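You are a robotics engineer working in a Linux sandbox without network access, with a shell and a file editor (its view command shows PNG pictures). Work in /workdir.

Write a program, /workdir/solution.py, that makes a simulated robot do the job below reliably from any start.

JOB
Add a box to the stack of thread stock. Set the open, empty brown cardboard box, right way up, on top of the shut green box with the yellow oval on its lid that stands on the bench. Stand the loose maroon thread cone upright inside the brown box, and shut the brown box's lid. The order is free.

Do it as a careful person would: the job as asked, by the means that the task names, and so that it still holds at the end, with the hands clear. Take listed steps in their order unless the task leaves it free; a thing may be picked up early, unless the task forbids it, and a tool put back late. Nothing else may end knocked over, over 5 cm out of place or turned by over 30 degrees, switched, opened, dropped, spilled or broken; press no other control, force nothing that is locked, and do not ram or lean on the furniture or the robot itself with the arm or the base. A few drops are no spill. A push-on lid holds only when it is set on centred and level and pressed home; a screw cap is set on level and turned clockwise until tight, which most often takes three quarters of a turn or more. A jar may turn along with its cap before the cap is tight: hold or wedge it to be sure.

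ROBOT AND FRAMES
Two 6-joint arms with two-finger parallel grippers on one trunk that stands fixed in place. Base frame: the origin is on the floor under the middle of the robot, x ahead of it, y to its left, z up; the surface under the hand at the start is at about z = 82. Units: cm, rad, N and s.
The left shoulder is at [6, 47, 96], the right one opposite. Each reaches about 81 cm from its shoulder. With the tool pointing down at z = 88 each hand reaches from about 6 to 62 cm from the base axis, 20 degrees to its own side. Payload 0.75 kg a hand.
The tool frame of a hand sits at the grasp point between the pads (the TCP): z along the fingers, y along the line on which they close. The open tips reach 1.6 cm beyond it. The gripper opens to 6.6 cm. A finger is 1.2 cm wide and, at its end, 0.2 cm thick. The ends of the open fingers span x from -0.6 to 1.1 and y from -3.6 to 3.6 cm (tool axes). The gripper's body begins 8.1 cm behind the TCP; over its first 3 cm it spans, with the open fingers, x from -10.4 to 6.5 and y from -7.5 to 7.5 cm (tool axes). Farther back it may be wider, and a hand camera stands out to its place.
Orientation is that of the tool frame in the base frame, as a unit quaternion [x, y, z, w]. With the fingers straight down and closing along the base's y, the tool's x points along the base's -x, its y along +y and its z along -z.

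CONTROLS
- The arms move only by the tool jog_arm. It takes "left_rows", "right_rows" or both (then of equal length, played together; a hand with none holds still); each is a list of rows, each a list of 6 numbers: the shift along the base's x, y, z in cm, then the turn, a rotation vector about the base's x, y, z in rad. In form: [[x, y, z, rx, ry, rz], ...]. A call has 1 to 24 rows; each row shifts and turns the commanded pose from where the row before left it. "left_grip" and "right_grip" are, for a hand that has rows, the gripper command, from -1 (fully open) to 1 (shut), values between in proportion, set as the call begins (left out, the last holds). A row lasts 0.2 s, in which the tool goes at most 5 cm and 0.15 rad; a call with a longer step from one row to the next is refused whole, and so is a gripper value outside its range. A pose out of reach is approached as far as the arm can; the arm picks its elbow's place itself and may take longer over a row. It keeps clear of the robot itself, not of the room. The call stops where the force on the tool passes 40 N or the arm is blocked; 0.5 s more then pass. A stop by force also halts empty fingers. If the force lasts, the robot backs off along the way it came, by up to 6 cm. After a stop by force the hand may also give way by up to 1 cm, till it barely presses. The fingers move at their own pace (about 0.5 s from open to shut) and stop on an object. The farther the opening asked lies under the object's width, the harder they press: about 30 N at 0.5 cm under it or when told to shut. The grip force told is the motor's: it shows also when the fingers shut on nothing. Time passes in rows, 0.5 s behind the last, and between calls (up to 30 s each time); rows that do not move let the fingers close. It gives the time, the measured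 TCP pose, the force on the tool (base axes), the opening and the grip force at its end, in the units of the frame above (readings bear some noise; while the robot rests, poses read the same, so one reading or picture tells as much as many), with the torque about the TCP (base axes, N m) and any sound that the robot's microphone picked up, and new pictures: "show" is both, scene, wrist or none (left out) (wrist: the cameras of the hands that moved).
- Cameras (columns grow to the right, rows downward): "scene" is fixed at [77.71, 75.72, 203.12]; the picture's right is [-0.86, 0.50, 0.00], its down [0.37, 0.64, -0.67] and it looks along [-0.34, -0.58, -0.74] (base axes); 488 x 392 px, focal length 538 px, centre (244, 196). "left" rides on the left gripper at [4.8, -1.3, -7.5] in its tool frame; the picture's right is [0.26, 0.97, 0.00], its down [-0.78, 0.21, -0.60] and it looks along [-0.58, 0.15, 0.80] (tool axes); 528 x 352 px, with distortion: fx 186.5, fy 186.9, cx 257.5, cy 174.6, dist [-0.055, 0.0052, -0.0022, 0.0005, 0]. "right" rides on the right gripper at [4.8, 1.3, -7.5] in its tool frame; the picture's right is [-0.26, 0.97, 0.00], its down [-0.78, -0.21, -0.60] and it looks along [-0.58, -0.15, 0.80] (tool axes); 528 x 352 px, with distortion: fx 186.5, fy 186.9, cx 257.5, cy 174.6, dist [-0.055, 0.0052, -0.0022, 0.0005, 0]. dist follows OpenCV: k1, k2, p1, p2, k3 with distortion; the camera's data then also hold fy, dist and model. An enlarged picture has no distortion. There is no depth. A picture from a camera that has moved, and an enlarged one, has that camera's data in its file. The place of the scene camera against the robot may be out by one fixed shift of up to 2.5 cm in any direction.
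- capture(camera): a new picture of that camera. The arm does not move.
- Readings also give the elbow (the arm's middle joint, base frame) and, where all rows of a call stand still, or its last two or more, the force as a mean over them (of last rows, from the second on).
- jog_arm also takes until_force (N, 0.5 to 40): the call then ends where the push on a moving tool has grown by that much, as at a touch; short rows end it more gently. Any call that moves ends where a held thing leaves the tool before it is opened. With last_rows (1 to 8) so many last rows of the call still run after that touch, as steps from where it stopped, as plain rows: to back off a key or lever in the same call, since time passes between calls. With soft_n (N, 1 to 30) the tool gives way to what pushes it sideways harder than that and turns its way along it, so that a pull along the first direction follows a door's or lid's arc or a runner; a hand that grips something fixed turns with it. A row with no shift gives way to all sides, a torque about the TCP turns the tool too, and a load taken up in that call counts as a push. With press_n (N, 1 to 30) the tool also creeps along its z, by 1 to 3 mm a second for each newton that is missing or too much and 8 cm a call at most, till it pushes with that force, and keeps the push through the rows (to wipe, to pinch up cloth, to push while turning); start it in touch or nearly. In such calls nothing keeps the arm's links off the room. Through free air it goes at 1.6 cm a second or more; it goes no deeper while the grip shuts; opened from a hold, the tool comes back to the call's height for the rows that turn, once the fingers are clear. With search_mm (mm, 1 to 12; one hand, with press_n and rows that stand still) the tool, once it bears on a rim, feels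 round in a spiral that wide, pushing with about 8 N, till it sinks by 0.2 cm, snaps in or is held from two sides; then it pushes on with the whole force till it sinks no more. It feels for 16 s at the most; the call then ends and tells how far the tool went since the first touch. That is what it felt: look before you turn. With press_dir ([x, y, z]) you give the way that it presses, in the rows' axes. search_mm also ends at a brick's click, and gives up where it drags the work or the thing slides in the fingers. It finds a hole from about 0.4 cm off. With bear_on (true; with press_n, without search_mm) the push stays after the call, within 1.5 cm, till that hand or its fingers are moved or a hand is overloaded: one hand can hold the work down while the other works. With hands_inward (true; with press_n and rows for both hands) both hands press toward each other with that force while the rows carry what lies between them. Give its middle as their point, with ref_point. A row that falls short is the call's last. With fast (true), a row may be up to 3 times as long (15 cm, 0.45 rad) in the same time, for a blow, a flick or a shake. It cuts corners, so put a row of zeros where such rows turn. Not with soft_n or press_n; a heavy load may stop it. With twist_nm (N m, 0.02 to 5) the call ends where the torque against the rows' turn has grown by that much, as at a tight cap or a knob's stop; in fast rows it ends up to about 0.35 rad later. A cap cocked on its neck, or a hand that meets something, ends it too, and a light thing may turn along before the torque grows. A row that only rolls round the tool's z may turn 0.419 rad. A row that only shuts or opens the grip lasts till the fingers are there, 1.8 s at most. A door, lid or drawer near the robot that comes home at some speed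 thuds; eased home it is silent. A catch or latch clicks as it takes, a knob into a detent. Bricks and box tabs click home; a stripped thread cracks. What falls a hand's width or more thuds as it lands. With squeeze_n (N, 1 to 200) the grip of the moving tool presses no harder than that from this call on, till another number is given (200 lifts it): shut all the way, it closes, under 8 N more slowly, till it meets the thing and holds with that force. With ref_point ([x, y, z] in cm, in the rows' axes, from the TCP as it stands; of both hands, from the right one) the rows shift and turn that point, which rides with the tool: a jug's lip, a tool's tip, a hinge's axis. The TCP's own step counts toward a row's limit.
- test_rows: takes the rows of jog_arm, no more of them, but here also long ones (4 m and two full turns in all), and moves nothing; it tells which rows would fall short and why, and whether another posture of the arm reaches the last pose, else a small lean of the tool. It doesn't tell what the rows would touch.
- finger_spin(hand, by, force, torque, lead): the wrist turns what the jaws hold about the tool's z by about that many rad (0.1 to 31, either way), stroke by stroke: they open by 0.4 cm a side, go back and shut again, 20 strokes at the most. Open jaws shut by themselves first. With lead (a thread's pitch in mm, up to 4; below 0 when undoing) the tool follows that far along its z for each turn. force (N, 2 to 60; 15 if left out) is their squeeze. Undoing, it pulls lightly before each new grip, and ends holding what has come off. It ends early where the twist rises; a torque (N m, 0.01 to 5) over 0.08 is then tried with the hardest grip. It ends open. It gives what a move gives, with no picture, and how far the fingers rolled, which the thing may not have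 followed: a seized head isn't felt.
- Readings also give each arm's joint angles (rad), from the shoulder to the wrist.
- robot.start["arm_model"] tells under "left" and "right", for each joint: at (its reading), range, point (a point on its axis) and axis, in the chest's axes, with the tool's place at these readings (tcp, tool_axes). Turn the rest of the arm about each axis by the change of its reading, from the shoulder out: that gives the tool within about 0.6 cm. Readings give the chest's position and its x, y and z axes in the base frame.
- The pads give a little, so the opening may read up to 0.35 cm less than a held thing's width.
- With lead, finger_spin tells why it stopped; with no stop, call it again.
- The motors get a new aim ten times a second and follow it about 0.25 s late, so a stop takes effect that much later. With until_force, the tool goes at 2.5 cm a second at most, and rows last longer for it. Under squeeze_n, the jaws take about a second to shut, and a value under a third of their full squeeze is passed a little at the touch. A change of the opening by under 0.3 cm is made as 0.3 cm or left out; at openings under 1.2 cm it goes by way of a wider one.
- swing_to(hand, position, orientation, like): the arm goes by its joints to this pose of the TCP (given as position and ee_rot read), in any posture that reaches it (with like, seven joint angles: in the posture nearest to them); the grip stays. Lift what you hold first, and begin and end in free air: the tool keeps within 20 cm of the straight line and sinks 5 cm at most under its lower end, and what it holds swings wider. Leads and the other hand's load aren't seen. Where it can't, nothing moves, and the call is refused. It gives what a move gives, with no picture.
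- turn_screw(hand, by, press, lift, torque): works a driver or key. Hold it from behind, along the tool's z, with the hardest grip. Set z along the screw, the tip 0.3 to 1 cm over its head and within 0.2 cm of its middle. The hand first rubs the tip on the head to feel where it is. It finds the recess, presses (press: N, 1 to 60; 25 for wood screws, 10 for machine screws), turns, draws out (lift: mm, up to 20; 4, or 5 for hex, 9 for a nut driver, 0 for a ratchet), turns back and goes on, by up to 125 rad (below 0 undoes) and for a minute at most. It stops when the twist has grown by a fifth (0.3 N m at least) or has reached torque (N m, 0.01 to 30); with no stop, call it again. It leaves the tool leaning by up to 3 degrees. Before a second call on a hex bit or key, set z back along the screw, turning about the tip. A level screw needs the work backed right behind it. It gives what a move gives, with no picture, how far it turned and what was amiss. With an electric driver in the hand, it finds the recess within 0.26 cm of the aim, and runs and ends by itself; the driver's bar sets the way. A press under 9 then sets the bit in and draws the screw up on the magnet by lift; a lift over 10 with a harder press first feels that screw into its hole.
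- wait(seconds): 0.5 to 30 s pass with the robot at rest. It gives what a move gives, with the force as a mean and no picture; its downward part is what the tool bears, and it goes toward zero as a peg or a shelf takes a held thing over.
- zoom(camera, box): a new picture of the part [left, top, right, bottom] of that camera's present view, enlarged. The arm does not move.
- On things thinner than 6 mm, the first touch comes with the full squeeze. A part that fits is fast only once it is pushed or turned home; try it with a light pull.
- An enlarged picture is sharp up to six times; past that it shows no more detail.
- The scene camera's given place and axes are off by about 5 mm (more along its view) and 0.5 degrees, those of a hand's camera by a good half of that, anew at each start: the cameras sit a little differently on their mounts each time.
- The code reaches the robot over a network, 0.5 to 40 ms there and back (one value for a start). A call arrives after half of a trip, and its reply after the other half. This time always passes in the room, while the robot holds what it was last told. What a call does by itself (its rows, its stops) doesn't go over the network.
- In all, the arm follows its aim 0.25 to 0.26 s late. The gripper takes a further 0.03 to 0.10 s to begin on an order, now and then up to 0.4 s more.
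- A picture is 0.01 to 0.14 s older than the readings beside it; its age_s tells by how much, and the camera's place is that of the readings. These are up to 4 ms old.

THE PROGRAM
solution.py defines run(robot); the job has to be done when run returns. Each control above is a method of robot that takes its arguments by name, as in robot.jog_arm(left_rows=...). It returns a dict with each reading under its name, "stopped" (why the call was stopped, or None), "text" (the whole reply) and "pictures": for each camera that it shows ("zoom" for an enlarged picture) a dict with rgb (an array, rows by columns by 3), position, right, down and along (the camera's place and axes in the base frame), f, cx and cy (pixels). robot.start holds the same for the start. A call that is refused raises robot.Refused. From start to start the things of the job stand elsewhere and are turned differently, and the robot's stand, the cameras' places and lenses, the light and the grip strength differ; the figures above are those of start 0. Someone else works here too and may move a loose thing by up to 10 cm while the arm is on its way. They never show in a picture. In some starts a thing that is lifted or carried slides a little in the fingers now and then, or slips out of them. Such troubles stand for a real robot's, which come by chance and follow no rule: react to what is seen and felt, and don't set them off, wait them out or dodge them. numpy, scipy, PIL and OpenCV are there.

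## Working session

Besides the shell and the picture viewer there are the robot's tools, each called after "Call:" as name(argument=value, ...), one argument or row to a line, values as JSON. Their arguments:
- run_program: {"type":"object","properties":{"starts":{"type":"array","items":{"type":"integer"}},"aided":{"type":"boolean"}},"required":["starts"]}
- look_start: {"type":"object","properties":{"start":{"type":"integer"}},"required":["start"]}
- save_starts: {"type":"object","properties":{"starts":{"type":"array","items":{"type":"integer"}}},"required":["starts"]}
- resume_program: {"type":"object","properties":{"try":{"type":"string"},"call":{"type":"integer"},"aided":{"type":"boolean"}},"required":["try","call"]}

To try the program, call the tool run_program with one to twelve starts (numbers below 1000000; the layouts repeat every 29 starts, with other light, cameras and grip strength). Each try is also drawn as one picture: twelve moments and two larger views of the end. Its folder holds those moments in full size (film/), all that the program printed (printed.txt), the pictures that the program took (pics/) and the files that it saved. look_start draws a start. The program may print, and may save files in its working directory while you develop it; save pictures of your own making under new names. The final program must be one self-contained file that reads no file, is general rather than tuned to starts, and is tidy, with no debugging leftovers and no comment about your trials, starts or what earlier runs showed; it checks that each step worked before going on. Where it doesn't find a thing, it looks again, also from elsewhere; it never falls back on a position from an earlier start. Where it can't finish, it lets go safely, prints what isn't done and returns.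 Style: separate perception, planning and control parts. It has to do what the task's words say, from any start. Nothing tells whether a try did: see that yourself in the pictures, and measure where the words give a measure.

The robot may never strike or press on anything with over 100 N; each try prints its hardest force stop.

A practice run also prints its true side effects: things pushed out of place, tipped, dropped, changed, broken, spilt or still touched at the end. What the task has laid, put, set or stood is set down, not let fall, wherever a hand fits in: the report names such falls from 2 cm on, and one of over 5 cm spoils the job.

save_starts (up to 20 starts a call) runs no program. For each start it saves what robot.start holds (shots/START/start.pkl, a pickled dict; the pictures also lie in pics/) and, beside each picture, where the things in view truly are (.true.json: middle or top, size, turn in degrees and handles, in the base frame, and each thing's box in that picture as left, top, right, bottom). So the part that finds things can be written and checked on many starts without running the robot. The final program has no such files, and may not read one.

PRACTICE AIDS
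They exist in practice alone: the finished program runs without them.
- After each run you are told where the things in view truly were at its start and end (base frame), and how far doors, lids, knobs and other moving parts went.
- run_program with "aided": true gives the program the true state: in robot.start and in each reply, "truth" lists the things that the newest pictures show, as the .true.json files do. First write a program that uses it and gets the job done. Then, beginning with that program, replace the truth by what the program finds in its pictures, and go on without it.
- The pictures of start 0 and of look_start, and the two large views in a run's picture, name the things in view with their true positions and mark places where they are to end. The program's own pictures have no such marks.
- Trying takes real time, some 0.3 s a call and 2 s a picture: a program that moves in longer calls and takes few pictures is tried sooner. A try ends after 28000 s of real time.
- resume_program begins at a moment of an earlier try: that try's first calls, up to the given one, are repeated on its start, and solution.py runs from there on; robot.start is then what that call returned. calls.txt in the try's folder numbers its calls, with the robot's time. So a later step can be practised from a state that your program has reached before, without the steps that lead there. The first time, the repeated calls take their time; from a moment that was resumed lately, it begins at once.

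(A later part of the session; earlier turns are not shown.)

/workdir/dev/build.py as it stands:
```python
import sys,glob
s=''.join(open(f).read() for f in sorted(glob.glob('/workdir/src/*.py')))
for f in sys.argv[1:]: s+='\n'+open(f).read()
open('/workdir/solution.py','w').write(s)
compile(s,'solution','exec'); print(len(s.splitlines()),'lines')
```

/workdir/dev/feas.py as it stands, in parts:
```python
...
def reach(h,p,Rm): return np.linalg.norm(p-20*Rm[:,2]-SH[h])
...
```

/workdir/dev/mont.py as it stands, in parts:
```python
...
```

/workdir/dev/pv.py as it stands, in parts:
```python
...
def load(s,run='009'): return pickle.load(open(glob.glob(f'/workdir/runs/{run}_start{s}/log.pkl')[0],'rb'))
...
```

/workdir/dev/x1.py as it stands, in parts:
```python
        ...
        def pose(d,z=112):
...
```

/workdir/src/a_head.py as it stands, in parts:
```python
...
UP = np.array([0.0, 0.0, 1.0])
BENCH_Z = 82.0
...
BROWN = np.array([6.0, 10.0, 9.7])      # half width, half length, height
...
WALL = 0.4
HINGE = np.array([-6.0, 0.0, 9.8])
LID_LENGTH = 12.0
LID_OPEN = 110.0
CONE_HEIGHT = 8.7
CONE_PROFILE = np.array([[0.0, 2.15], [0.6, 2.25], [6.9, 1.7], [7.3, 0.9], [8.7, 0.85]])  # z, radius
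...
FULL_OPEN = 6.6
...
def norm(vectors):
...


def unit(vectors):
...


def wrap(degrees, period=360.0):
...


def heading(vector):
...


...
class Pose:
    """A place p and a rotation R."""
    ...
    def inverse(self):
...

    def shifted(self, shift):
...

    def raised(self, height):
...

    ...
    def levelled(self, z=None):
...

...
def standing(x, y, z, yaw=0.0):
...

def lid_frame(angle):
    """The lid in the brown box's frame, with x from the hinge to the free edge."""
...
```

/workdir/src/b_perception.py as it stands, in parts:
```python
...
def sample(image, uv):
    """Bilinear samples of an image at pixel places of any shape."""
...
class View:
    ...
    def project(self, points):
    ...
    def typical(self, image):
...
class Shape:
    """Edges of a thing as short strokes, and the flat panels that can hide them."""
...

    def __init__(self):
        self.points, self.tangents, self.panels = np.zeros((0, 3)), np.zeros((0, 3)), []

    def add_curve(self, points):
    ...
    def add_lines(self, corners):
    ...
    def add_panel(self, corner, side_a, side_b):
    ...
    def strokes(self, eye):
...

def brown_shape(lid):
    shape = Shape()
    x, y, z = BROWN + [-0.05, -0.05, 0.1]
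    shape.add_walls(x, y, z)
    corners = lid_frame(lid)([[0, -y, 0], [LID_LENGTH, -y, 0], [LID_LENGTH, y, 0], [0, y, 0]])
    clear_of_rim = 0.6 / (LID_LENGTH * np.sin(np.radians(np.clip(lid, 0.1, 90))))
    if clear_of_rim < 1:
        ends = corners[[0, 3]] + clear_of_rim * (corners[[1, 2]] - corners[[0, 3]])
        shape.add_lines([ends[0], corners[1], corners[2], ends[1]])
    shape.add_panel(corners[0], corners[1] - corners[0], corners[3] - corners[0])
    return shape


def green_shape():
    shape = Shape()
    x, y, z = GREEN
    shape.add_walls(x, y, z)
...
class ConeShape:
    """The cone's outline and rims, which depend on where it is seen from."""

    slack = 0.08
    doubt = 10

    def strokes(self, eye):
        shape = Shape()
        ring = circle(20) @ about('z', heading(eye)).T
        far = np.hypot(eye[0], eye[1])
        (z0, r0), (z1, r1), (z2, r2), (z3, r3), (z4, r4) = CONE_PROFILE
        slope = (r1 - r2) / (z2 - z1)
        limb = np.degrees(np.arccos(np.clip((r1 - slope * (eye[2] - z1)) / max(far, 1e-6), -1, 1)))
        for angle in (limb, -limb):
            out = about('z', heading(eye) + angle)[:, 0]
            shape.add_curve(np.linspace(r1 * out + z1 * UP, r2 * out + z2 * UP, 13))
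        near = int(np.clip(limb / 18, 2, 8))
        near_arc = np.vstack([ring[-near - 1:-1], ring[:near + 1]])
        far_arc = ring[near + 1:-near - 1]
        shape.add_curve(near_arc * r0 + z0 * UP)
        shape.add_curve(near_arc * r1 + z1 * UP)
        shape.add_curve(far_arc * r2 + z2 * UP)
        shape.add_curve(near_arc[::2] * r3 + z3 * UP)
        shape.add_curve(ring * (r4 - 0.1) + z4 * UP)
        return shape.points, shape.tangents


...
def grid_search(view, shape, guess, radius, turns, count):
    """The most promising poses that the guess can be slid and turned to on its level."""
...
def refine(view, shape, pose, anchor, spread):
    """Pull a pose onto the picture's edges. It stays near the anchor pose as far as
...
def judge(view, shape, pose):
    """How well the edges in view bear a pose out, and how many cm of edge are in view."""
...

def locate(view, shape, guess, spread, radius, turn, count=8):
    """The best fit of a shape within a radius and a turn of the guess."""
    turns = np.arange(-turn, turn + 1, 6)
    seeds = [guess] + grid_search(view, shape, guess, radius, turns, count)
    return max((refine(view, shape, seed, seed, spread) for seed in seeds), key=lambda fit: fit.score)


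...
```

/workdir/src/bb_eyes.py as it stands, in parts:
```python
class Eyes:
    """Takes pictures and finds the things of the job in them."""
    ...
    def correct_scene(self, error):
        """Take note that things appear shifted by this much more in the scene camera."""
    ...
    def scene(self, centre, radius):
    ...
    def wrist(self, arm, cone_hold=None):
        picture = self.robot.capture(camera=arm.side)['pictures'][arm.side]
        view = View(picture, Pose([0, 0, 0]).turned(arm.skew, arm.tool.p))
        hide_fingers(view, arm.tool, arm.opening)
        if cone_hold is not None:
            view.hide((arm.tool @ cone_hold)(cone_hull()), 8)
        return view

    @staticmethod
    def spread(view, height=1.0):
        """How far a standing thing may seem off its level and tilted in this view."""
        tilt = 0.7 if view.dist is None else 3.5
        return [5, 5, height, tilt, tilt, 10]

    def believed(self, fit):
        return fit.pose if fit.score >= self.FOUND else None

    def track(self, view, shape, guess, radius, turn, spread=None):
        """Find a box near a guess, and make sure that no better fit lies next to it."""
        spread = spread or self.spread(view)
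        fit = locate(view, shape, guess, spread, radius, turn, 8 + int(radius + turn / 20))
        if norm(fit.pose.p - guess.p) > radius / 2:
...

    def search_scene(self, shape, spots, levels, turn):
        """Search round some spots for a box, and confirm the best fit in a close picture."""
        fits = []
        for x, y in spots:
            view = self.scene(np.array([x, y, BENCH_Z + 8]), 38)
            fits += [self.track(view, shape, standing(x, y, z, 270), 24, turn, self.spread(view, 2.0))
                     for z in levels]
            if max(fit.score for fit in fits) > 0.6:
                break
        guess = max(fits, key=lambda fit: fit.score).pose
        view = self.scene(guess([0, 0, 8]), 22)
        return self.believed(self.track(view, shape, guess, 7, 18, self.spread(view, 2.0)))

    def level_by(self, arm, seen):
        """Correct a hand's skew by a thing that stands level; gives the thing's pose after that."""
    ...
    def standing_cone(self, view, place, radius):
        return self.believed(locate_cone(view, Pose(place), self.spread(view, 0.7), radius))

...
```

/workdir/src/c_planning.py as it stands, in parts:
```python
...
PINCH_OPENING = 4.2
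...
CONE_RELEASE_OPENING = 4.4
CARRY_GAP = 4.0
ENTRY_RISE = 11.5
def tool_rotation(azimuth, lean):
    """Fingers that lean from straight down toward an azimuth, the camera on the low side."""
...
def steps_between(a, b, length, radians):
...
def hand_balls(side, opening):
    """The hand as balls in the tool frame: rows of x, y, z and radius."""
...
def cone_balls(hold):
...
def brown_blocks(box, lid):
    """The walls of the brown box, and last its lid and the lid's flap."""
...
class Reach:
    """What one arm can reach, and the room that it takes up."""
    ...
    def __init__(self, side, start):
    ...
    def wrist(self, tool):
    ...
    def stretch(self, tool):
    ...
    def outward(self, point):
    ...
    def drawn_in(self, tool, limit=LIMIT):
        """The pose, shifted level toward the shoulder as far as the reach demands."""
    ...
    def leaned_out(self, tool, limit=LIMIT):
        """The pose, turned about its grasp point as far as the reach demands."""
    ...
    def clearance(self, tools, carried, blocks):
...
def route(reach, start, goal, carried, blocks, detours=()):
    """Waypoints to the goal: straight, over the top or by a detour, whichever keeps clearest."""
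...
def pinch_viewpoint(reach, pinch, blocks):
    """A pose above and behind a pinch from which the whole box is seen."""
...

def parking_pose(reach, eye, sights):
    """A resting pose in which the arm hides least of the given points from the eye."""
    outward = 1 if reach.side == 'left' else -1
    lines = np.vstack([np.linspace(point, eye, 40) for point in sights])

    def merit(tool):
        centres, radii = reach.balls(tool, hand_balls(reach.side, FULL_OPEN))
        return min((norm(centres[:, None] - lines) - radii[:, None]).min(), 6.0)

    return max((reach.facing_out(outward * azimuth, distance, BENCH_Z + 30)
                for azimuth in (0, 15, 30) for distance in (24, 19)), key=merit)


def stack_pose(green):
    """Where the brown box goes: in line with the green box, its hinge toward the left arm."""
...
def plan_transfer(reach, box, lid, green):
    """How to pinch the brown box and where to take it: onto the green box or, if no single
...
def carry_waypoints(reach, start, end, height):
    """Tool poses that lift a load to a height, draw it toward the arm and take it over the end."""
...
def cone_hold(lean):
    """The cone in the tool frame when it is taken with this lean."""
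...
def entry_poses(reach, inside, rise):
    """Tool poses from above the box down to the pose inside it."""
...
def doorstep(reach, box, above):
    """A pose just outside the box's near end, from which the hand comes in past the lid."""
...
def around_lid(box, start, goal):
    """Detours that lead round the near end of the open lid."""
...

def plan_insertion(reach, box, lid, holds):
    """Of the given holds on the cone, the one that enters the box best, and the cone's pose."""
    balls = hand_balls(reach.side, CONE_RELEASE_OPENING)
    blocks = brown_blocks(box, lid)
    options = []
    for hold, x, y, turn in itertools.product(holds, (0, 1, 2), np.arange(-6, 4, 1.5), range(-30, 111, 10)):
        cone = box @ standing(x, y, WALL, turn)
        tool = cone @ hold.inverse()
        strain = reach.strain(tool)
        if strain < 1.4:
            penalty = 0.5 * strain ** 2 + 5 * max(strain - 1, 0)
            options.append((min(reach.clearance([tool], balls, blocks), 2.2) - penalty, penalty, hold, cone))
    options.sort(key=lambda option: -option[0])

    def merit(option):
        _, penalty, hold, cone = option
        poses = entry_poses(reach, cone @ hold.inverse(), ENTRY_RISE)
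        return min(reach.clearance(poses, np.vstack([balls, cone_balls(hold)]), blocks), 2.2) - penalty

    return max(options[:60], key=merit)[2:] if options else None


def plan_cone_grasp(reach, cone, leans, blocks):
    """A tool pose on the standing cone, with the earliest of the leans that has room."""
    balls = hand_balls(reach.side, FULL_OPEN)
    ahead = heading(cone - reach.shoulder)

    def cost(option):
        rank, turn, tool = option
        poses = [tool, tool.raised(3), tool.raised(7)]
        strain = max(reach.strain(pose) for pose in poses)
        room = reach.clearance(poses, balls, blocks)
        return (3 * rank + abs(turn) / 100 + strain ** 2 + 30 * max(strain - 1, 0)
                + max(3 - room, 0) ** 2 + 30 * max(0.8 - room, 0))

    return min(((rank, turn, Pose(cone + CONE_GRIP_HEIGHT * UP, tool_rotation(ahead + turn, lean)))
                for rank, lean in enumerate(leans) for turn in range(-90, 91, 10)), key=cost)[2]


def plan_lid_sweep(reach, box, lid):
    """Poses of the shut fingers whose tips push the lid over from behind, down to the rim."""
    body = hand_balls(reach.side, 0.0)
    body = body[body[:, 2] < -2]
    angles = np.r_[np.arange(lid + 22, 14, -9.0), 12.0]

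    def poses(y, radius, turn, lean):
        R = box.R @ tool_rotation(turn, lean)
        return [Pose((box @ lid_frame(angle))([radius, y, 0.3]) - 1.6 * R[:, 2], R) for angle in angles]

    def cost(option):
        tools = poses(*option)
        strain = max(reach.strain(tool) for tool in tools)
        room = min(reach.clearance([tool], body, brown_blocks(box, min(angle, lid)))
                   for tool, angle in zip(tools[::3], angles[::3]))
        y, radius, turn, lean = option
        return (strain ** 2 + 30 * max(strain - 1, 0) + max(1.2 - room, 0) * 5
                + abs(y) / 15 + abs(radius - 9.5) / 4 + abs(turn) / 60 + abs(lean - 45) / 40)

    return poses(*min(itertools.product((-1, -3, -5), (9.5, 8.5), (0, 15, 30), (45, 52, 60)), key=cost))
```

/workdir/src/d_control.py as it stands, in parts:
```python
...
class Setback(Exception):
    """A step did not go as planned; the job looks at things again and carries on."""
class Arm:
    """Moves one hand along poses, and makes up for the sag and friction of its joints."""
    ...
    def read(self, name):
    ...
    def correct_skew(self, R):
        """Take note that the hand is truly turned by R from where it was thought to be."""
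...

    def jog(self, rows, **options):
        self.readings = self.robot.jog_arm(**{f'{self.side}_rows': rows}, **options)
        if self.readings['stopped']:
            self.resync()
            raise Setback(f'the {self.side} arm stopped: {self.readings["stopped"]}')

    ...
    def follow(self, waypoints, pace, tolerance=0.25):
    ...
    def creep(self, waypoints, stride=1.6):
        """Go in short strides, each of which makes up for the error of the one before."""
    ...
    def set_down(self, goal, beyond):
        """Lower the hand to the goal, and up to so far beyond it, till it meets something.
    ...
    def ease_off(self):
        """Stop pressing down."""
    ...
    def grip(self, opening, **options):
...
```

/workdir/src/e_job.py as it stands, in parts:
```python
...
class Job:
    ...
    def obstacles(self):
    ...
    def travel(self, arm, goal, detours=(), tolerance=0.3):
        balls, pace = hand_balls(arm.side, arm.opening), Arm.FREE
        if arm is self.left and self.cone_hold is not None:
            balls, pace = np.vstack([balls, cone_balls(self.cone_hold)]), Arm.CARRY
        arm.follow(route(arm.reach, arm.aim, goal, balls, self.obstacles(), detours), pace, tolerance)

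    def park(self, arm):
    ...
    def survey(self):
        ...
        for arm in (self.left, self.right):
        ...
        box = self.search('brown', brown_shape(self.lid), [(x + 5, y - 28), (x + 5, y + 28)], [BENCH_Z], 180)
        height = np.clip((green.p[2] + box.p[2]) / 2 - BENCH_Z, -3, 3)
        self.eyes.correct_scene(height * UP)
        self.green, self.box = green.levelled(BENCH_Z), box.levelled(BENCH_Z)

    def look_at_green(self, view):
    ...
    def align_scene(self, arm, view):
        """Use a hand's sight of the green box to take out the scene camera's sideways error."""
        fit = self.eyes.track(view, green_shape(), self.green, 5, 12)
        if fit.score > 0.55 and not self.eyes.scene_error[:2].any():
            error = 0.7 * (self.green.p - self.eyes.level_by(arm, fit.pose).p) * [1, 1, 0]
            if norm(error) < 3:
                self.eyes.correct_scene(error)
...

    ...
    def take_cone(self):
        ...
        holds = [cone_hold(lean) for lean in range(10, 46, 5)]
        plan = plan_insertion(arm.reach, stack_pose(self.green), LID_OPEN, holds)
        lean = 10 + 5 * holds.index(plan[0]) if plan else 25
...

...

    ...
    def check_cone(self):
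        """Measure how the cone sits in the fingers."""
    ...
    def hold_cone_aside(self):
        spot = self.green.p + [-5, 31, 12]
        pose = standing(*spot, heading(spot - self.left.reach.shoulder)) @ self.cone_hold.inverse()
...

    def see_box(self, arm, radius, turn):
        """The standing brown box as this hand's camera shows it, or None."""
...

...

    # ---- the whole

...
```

```bash
cd /workdir; python - <<'EOF'
import re
def sub(path,old,new,count=1):
    s=open(path).read(); assert old in s,(path,old[:60]); open(path,'w').write(s.replace(old,new,count))
A,B,E,C,D,J=['src/'+n+'.py' for n in('a_head','b_perception','bb_eyes','c_planning','d_control','e_job')]
sub(A,"LID_LENGTH = 12.0\n","LID_LENGTH = 12.0\nFLAP = np.array([11.7, 9.4, -1.8])      # a corner of the tuck flap, in the lid's frame\n")
sub(B,'''    corners = lid_frame(lid)([[0, -y, 0], [LID_LENGTH, -y, 0], [LID_LENGTH, y, 0], [0, y, 0]])
''','''    frame = lid_frame(lid)
    corners = frame([[0, -y, 0.2], [LID_LENGTH, -y, 0.3], [LID_LENGTH, y, 0.3], [0, y, 0.2]])
''')
sub(B,'''    shape.add_panel(corners[0], corners[1] - corners[0], corners[3] - corners[0])
    return shape
''','''    shape.add_panel(corners[0], corners[1] - corners[0], corners[3] - corners[0])
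    flap = frame(FLAP * [[1, -1, 0], [1, -1, 1], [1, 1, 1], [1, 1, 0]])
    if lid > 10:
        shape.add_lines(flap)
        shape.add_panel(flap[0], flap[1] - flap[0], flap[3] - flap[0])
    return shape
''')
sub(B,'''def locate(view, shape, guess, spread, radius, turn, count=8):
    """The best fit of a shape within a radius and a turn of the guess."""
    turns = np.arange(-turn, turn + 1, 6)
    seeds = [guess] + grid_search(view, shape, guess, radius, turns, count)
    return max((refine(view, shape, seed, seed, spread) for seed in seeds), key=lambda fit: fit.score)
''','''def looks_green(view, pose):
    """Whether most of a brown box's outline would be filled with green."""
    ticks = np.linspace(-0.8, 0.8, 5)
    uv = view.project(pose(np.array(list(itertools.product(ticks, ticks, (0.2, 0.5, 0.8)))) * BROWN))
    red = sample(view.red, uv)[sample(view.free, uv) > 0.9]
    return len(red) > 20 and np.percentile(red, 35) < view.typical(view.red) - 0.13


def locate(view, shape, guess, spread, radius, turn, count=8):
    """The best fit of a shape within a radius and a turn of the guess."""
    turns = np.arange(-turn, turn + 1, 6)
    seeds = [guess] + grid_search(view, shape, guess, radius, turns, count)
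    fits = [refine(view, shape, seed, seed, spread) for seed in seeds]
    return max((fit._replace(score=0.0) if shape.brown and looks_green(view, fit.pose) else fit
                for fit in fits), key=lambda fit: fit.score)
''')
sub(B,'''    def __init__(self):
        self.points, self.tangents, self.panels = np.zeros((0, 3)), np.zeros((0, 3)), []
''','''    def __init__(self, brown=False):
        self.brown = brown
        self.points, self.tangents, self.panels = np.zeros((0, 3)), np.zeros((0, 3)), []
''')
sub(B,"def brown_shape(lid):\n    shape = Shape()","def brown_shape(lid):\n    shape = Shape(brown=True)")
sub(B,"    slack = 0.08\n    doubt = 10\n","    slack = 0.08\n    doubt = 10\n    brown = False\n")

sub(E,'''    @staticmethod
    def spread(view, height=1.0):
        """How far a standing thing may seem off its level and tilted in this view."""
        tilt = 0.7 if view.dist is None else 3.5
        return [5, 5, height, tilt, tilt, 10]
''','''    @staticmethod
    def spread(view):
        """How far a standing thing may seem off its place, level and bearing in this view."""
        return [5, 5, 0.05, 0.6, 0.6, 10] if view.dist is None else [5, 5, 0.9, 3.5, 3.5, 10]
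''')
sub(E,"24, turn, self.spread(view, 2.0))\n                     for z in levels]","24, turn) for z in levels]")
sub(E,"guess, 7, 18, self.spread(view, 2.0)))","guess, 7, 18))")
sub(E,"self.spread(view, 0.7), radius","self.spread(view), radius")
sub(E,'''    def search_scene(''','''    def confirm(self, view, shape, guess):
        """Touch up a pose that was measured from close by a moment ago."""
        fit = refine(view, shape, guess, guess, [0.6, 0.6, 0.4, 1.2, 1.2, 1.5])
        return self.believed(fit)

    def search_scene(''')

sub(C,'''def parking_pose(''','''def pinch_standoff(reach, pinch):
    """A pose just short of a pinch, with the camera still clear of the box's rim."""
    slant = pinch.R[:, 2] * [1, 1, 0]
    return reach.drawn_in(pinch.raised(6.5).shifted(-unit(slant) * max(16 * norm(slant) - 6.5, 0)), reach.UTMOST)


def parking_pose(''')
s=open(C).read()
s=s[:s.index('def plan_insertion')]+'''def plan_insertion(reach, box, lid, holds):
    """Of the given holds on the cone, the one that enters the box best, and the cone's pose."""
    hand = hand_balls(reach.side, CONE_RELEASE_OPENING)
    blocks = brown_blocks(box, lid)

    def merit(hold, cone, rise):
        tool = cone @ hold.inverse()
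        strain = reach.strain(tool)
        if strain > 1.6:
            return -np.inf
        poses = entry_poses(reach, tool, rise) if rise else [reach.leaned_out(tool)]
        room = reach.clearance(poses, np.vstack([hand, cone_balls(hold)]), blocks)
        return min(room, 2.2) - 0.25 * strain ** 2 - 2.5 * max(strain - 1, 0)

    options = [(hold, box @ standing(x, y, WALL, turn)) for hold, x, y, turn in
               itertools.product(holds, np.arange(-1, 2.1, 0.5), range(-6, 2), range(10, 111, 10))]
    options.sort(key=lambda option: -merit(*option, 0))
    best = max(options[:60], key=lambda option: merit(*option, ENTRY_RISE))
    return best if merit(*best, ENTRY_RISE) > -3 else None


'''+s[s.index('def plan_cone_grasp'):s.index('def plan_lid_sweep')]+'''def backstop_pose(box):
    """Open fingertips against the box's front wall, which keep it from tipping under the lid."""
    R = box.R @ tool_rotation(180, 60)
    return Pose(box([BROWN[0] + 0.1, -2, 7.0]) - 1.6 * R[:, 2], R)


def plan_lid_sweep(reach, box, lid):
    """Poses of the shut fingers whose tips push the lid over from behind, down to the rim.
    The tips slide toward the hinge on the way, so that their drag holds the box down."""
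    body = hand_balls(reach.side, 0.0)
    body = body[body[:, 2] < -2]
    angles = np.r_[np.arange(lid + 22, 14, -9.0), 12.0]

    def poses(y, turn, last_lean):
        tools = []
        for angle in angles:
            R = box.R @ tool_rotation(turn, np.interp(angle, [30, 100], [last_lean, 62]))
            tip = (box @ lid_frame(angle))([np.interp(angle, [20, 50, 115], [9.5, 8.3, 9.8]), y, 0.5])
            tools.append(Pose(tip - 1.6 * R[:, 2], R))
        return tools

    def cost(option):
        tools = poses(*option)
        strain = max(reach.strain(tool) for tool in tools)
        room = min(reach.clearance([tool], body, brown_blocks(box, min(angle, lid)))
                   for tool, angle in zip(tools[::3], angles[::3]))
        y, turn, last_lean = option
        return (strain ** 2 + 30 * max(strain - 1, 0) + max(1.2 - room, 0) * 5
                + abs(y + 2) / 10 + abs(turn) / 60 + abs(last_lean - 40) / 40)

    return poses(*min(itertools.product((-2, -4), (0, 15, 30), (40, 47, 54, 60)), key=cost))
'''
open(C,'w').write(s)

sub(D,'''    def jog(self, rows''','''    def forget_skew(self):
        self.correct_skew(self.skew.T)

    def jog(self, rows''')

sub(J,'''        arm.follow(route(''','''        if steps_between(arm.aim, goal, 22, 0.7) > 1:
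            arm.forget_skew()
        arm.follow(route(''')
sub(J,'''        height = np.clip((green.p[2] + box.p[2]) / 2 - BENCH_Z, -3, 3)
        self.eyes.correct_scene(height * UP)
''','')
sub(J,"self.eyes.track(view, green_shape(), self.green, 5, 12)","self.eyes.track(view, green_shape(), self.green, 7, 12)")
sub(J,"error = 0.7 * (self","error = 0.8 * (self")
sub(J,"if norm(error) < 3:","if norm(error) < 4.5:")
sub(J,"plan_insertion(arm.reach, stack_pose(self.green), LID_OPEN, holds)","plan_insertion(arm.reach, stack_pose(self.green).shifted(0.7 * arm.reach.outward(self.green.p)),\n                              LID_OPEN, holds)")
sub(J,"spot = self.green.p + [-5, 31, 12]","spot = self.green.p + [-3, 28, 4]")
s=open(J).read()
s=s[:s.index('    def see_box')]+'''    def see_box(self, arm, radius=0, turn=0):
        """The standing brown box as this hand's camera shows it, or None. Without a radius
        it is expected where the same camera saw it last."""
        view = self.eyes.wrist(arm, self.cone_hold if arm is self.left else None)
        shape = brown_shape(self.lid)
        if radius:
            seen = self.eyes.believed(self.eyes.track(view, shape, self.box, radius, turn))
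        else:
            seen = self.eyes.confirm(view, shape, self.box)
        if seen is None or seen.tilt > 11 or abs(seen.p[2] - self.box.p[2]) > 3.5:
            return None
        return self.eyes.level_by(arm, seen)

    def put_cone(self):
        arm = self.left
        self.check_cone()
        plan = plan_insertion(arm.reach, self.box, self.lid, [self.cone_hold])
        if plan is None:
            raise Setback('the inside of the box is out of reach')
        spot = self.box.inverse() @ plan[1]

        def entry():
            return entry_poses(arm.reach, self.box @ spot @ self.cone_hold.inverse(), ENTRY_RISE)

        self.travel(arm, doorstep(arm.reach, self.box, entry()[0]), around_lid(self.box, arm.aim, entry()[0]))
        seen = self.see_box(arm, 5, 12)
        if seen is None:
            raise Setback('the box is not in front of the cone')
        self.box = seen
        arm.follow([entry()[0]], Arm.CARRY)
        self.check_cone()
        self.box = self.see_box(arm) or self.box
        arm.follow([entry()[0]], Arm.FINE)
        arm.creep(entry()[1:3])
        self.box = self.see_box(arm) or self.box
        poses = entry()
        arm.creep(poses[3:-1])
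        arm.set_down(poses[-1], 0.2)
        arm.ease_off()
        self.cone = arm.tool @ self.cone_hold
        arm.grip(CONE_RELEASE_OPENING)
        self.cone_hold = None
        arm.creep(poses[-2:2:-1], 1.2)
        arm.creep(poses[2:1:-1])
        seen = self.eyes.standing_cone(self.eyes.wrist(arm), self.cone.p, 4)
        arm.creep(poses[1::-1], 2.5)
        arm.follow([doorstep(arm.reach, self.box, poses[0])], Arm.CARRY, 1)
        if seen is None:
            raise Setback('the cone does not stand in the box')
        self.cone_inside = True

    # ---- the box

    def take_box(self):
        arm = self.right
        arm.grip(FULL_OPEN)
        for _ in range(3):
            planned = self.box
            grasp, goal = plan_transfer(arm.reach, self.box, self.lid, self.green)
            self.travel(arm, pinch_viewpoint(arm.reach, self.box @ grasp, self.obstacles()), tolerance=1)
            seen = self.see_box(arm, 12, 42)
            if seen is None:
                raise Setback('the brown box is not in front of the hand')
            self.box = seen
            if norm(seen.p - planned.p) < 3.5 and abs(wrap(seen.yaw - planned.yaw)) < 15:
                break
        self.travel(arm, pinch_standoff(arm.reach, self.box @ grasp))
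        arm.grip(PINCH_OPENING)
        seen = self.see_box(arm, 4, 12)
        if seen is None or norm((seen @ grasp).p - (self.box @ grasp).p) > 2.5:
            raise Setback('the brown box is not under the hand')
        self.box = seen
        pinch = self.box @ grasp
        arm.follow([arm.reach.drawn_in(pinch.raised(5.5), Reach.UTMOST)], Arm.FINE)
        arm.creep([pinch.raised(4), pinch.raised(1)])
        arm.creep([pinch], 0.6)
        arm.grip(0)
        if not self.pinching():
            raise Setback('the fingers missed the wall of the box')
        self.box_hold, self.box_goal = grasp.inverse(), goal

    def pinching(self):
        return 0.08 < self.right.opening < 1.0

    def see_held_box(self, resting=False):
        """Measure in the scene camera where the held box is, and the green box under it."""
        arm = self.right
        if not self.pinching():
            raise Setback('the box is not in the fingers')
        guess = arm.tool @ self.box_hold
        view = self.eyes.scene(guess([0, 0, 3]), 25)
        seen = self.eyes.believed(self.eyes.track(view, brown_shape(self.lid), guess, 5, 12, [3, 3, 0.1, 5, 5, 8]))
        if seen is not None and resting:
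            ray = seen.p - view.origin
            lowest = seen.p[2] - np.abs(seen.R[2, :2]) @ BROWN[:2]
            seen = seen.shifted(ray * (self.box_goal.p[2] - lowest) / ray[2])
        self.box = seen or guess
        self.box_hold = arm.tool.inverse() @ self.box
        green = self.look_at_green(view)
        if green is not None:
            self.green = green.levelled(BENCH_Z)
            self.box_goal = stack_pose(self.green)

    def put_box(self):
        arm = self.right
        on_top = self.box_goal.p[2] > BENCH_Z + 1

        def end():
            return self.box_goal @ self.box_hold.inverse()

        arm.follow(carry_waypoints(arm.reach, arm.aim, end(), end().p[2] + CARRY_GAP), Arm.CARRY, 0.5)
        if on_top:
            self.see_held_box()
        for tries_left in (2, 1, 0):
            arm.follow([end().raised(2.5)], Arm.FINE)
            resting = arm.set_down(end(), 2.0)
            arm.ease_off()
            if not on_top:
                break
            self.see_held_box(resting)
            off = self.box_goal.inverse() @ self.box
            if not tries_left or (resting and abs(off.p[0]) < 0.7 and abs(off.p[1]) < 1.2
                                  and abs(off.yaw) < 4 and off.tilt < 4):
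                break
            arm.creep([arm.aim.raised(2.0)])
        self.box = (arm.tool @ self.box_hold).levelled(self.box_goal.p[2])
        arm.grip(PINCH_OPENING)
        self.box_hold = None
        arm.creep([arm.aim.raised(5.5)])
        self.park(arm)

    # ---- the lid

    def face_front(self):
        """Bring the right hand before the box's front wall, and measure the box from there."""
        arm = self.right
        arm.grip(FULL_OPEN)
        self.travel(arm, backstop_pose(self.box).shifted(self.box.R @ [7, 0, 4]), tolerance=0.5)
        seen = self.see_box(arm, 5, 12)
        if seen is None:
            raise Setback('the front of the box is not to be seen')
        return seen

    def shut_lid(self):
        arm, helper = self.left, self.right
        backstop = backstop_pose(self.face_front())
        helper.follow([backstop.shifted(self.box.R @ [2, 0, 0])], Arm.FINE)
        helper.creep([backstop], 0.7)
        arm.grip(0)
        poses = plan_lid_sweep(arm.reach, self.box, self.lid)
        behind = poses[0].shifted(self.box.R @ [-3, 0, 1])
        self.travel(arm, behind, around_lid(self.box, arm.aim, behind))
        arm.creep(poses, 2.0)
        tip = poses[-1]([0, 0, 1.6])
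        arm.set_down(poses[-1].raised(self.box.p[2] + HINGE[2] + 0.5 - tip[2]), 1.5)
        self.lid = 0.0
        arm.creep([arm.aim.raised(5)], 2.5)
        helper.follow([backstop.shifted(self.box.R @ [7, 0, 4])], Arm.CARRY, 1)
        self.park(arm)
        self.see_box(helper, 5, 12)
        self.park(helper)

'''+s[s.index('    # ---- the whole'):]
open(J,'w').write(s)
EOF
cat > dev/trace.py <<'EOF'
# ---- dev tracing
import pickle as _pk, time as _tm, traceback as _tb
_run=run
def run(robot):
    np.set_printoptions(precision=1,suppress=True,linewidth=200)
    F=open('trace.txt','w'); REC=[]; S={'n':0,'truth':{},'clock':0,'calls':0,'tilt':0}
    def log(*a): print('%3d'%(S['calls']),*a,file=F,flush=True)
    def note(T):
        for t in T or []:
            if t['name']=='old empty box': S['truth']['B']=t; S['tilt']=max(S['tilt'],t['tilt'])
            if t['name']=='Tajuleem box of red thread': S['truth']['G']=t
            if t['name']=='thread cone' and max(t['size'])<9: S['truth']['C']=t
            if t['name']=='lid' and 'B' in S['truth'] and abs(norm(np.subtract(t['pivot'],S['truth']['B']['centre']))-7.8)<.25: S['truth']['L']=t
    def tr(k):
        t=S['truth'].get(k)
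        return '' if t is None else '%s*%s y%.0f t%s'%(k,np.array(t['centre']),t['yaw'],t['tilt'])
    def rel():
        T=S['truth']; o=''
        if 'B' in T and 'G' in T:
            B,G=(standing(*T[k]['centre'],T[k]['yaw']) for k in 'BG'); G=standing(*G.p,270+wrap(G.yaw-270,180))
            o+='B/G%s y%.0f t%d'%(G.inverse()(B.p)-[0,0,10.9],wrap(B.yaw-G.yaw),T['B']['tilt'])
            if 'C' in T: o+=' C/B%s t%d'%(B.inverse()(T['C']['centre']),T['C']['tilt'])
            if 'L' in T: o+=' L%.0f'%T['L']['now']
        return o
    class Proxy:
        start=robot.start; Refused=robot.Refused
        def __getattr__(s,name):
            f=getattr(robot,name)
            def g(**k):
                before=rel()
                r=f(**k); S['calls']+=1; S['clock']=r.get('clock',S['clock']); note(r.get('truth'))
                if r.get('pictures'): S['pic']=list(r['pictures'].values())[0]
                if name=='jog_arm':
                    h='left' if 'left_rows' in k else 'right'
                    print(S['calls'],'%.0fs'%S['clock'],h,len(k[h+'_rows']),np.array(r[h+'_position']),np.array(r[h+'_force']),r[h+'_width'],r['stopped'] or '',rel(),file=J,flush=True)
                    if h+'_grip' in k: log('  grip',h,'%.2f'%k[h+'_grip'],'->',r[h+'_width'],*(('|',before,'=>',rel()) if before!=rel() else ()))
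                    if r['stopped']: log('  STOPPED',r['stopped'])
                    snd=[l for l in r['text'].splitlines() if 'heard' in l.lower()]
                    if snd: log('  SOUND',snd)
                return r
            return g
    J=open('jogs.txt','w'); note(robot.start.get('truth'))
    def record(view,shape,fit,kind,guess):
        im=np.clip(view.rgb*1.3,0,255).astype(np.uint8); m=view.free==0; im[m]=im[m]//2+np.array([0,0,50],np.uint8)
        P,T=shape.strokes(fit.pose.inverse()(view.origin))
        for a,b in zip(view.project(fit.pose(P-.2*T)),view.project(fit.pose(P+.2*T))):
            if np.abs(a).max()<2000: cv2.line(im,tuple((a*16).astype(int)),tuple((b*16).astype(int)),(0,255,255),1,cv2.LINE_AA,4)
        S['n']+=1
        cv2.putText(im,'%d %s %.2f'%(S['n'],kind,fit.score),(4,16),0,.55,(255,255,0),2)
        cv2.imwrite('fit%02d.jpg'%S['n'],im[...,::-1])
        REC.append(dict(n=S['n'],kind=kind,phase=S.get('phase'),pic=S['pic'],origin=view.origin,axes=view.axes,free=view.free>0,guess=(guess.p,guess.R),fit=(fit.pose.p,fit.pose.R,fit.score),truth=dict(S['truth'])))
        mid={'B':4.85,'G':5.7,'C':4.35}[kind]; t=S['truth'].get(kind)
        err='' if t is None else 'err%s y%.0f t*%s'%(fit.pose([0,0,mid])-t['centre'],0 if kind=='C' else wrap(fit.pose.yaw-t['yaw'],180 if kind=='G' else 360),t['tilt'])
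        log('  fit%02d'%S['n'],kind,'scene' if view.dist is None else 'wrist','%.2f/%d'%(fit.score,fit.seen),'t%.1f'%fit.pose.tilt,'d%s'%(fit.pose.p-guess.p),err or (fit.pose.p,round(fit.pose.yaw)))
    G=globals()
    otrack=Eyes.track
    def track(self,view,shape,guess,*a,**k):
        fit=otrack(self,view,shape,guess,*a,**k); record(view,shape,fit,'B' if shape.brown else 'G',guess); return fit
    Eyes.track=track
    oconf=Eyes.confirm
    def confirm(self,view,shape,guess):
        p=oconf(self,view,shape,guess); record(view,shape,judge(view,shape,p or guess),'B',guess); return p
    Eyes.confirm=confirm
    ocone=G['locate_cone']
    def lc(view,guess,*a,**k):
        fit=ocone(view,guess,*a,**k); record(view,ConeShape(),fit,'C',guess); return fit
    G['locate_cone']=lc
    oins=G['plan_insertion']
    def ins(reach,box,lid,holds):
        r=oins(reach,box,lid,holds)
        if r: q=box.inverse()@r[1]; log('  plan spot',q.p[:2],'turn %.0f lean %.0f'%(q.yaw,np.degrees(np.arccos(-r[0].R[2,2]))))
        return r
    G['plan_insertion']=ins
    def wrapm(cls,name,after=None):
        o=getattr(cls,name)
        def m(self,*a,**k):
            if not after: log(name,rel(),'maxtilt %d'%S['tilt']); S['tilt']=0; S['phase']=name
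            try: r=o(self,*a,**k)
            except Setback as e:
                if not getattr(e,'logged',0): log('SETBACK',e); e.logged=1
                raise
            if after: log(' ',name,after(self,r,a))
            return r
        setattr(cls,name,m)
    for n in [n for n in vars(Job) if n.split('_')[0] in('survey','take','put','shut','recover','right','stand','nudge','give','turn','open')]: wrapm(Job,n)
    wrapm(Job,'refresh',lambda s,r,a:'lid %.0f off %s yaw %.0f'%(s.lid,s.green.inverse()(s.box.p),wrap(s.box.yaw-s.green.yaw,180)))
    wrapm(Job,'check_cone',lambda s,r,a:'grip point %s lean %.0f'%(s.cone_hold.inverse().p,np.degrees(np.arccos(-s.cone_hold.R[2,2]))))
    wrapm(Arm,'set_down',lambda s,r,a:'%s at %.1f stretch %.1f lean %.0f'%(r,s.tool.p[2]-a[0].p[2],s.reach.stretch(s.tool),np.degrees(np.arccos(-s.tool.R[2,2]))))
    t0=_tm.process_time()
    try: _run(Proxy())
    except Exception: log(_tb.format_exc()); raise
    finally:
        log('END',rel(),'maxtilt %d cpu %.0f'%(S['tilt'],_tm.process_time()-t0)); _pk.dump(REC,open('rec.pkl','wb'))
EOF
cat > dev/t5.py <<'EOF'
from pv import *
st=pickle.load(open('/workdir/shots/0/start.pkl','rb')); Rr,Rl=Reach('right',st),Reach('left',st)
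for G in[(40,0),(40,5),(45,0),(45,5),(45,10),(45,15),(50,0),(50,5),(50,10),(52,-2)]:
    box=stack_pose(standing(*G,82,-90)); t0=time.time()
    hold,cone=plan_insertion(Rl,box.shifted([.5,-.5,0]),110,[cone_hold(l) for l in range(10,46,5)]); t1=time.time()
    hold,cone=plan_insertion(Rl,box,110,[hold]); tool=cone@hold.inverse()
    P=entry_poses(Rl,tool,11.5)
    S=plan_lid_sweep(Rl,box,110); b=backstop_pose(box)
    print(G,'lean %.0f'%np.degrees(np.arccos(-tool.R[2,2])),box.inverse()(cone.p)[:2],'az %.0f'%cone.yaw,'reach %.1f'%Rl.stretch(tool),'clear %.2f'%Rl.clearance(P,np.vstack([hand_balls('left',4.4),cone_balls(hold)]),brown_blocks(box,110)),'%.1fs'%(t1-t0),'| lid %.0f %.0f %.2f'%(heading(S[0].R[:,2]),np.degrees(np.arccos(-S[-1].R[2,2])),max(Rl.strain(p) for p in S)),'back %.2f %.2f'%(Rr.strain(b),Rr.strain(b.shifted(box.R@[7,0,4]))))
EOF
cd dev; python t5.py; cd ..; python dev/build.py dev/trace.py
```

```text
(40, 0) lean 25 [ 2. -2.] az -60 reach 54.2 clear 0.61 1.6s | lid -90 47 0.02 back 0.00 0.00
(40, 5) lean 15 [ 1.5 -2. ] az -60 reach 53.5 clear 1.42 1.6s | lid -90 40 0.00 back 0.00 0.00
(45, 0) lean 45 [-1. -6.] az -0 reach 52.6 clear 0.20 1.3s | lid -90 54 0.22 back 0.00 0.00
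(45, 5) lean 15 [ 1.5 -3. ] az -60 reach 55.6 clear 1.00 1.6s | lid -90 47 0.04 back 0.00 0.00
(45, 10) lean 15 [ 1.5 -2. ] az -60 reach 52.8 clear 1.42 1.6s | lid -90 40 0.00 back 0.00 0.00
(45, 15) lean 10 [ 1.5 -2. ] az -70 reach 51.6 clear 1.59 1.6s | lid -90 40 0.00 back 0.24 0.00
(50, 0) lean 45 [-1. -6.] az -0 reach 54.4 clear 0.20 1.1s | lid -75 54 0.36 back 0.00 0.00
(50, 5) lean 30 [ 0.5 -6. ] az -0 reach 54.6 clear 0.39 1.4s | lid -75 47 0.22 back 0.00 0.00
(50, 10) lean 15 [ 1.5 -2. ] az -50 reach 55.9 clear 1.08 1.6s | lid -90 47 0.25 back 0.29 0.00
(52, -2) lean 45 [-1. -6.] az -0 reach 56.9 clear 0.20 0.8s | lid -75 60 0.25 back 0.00 0.00
1528 lines
```

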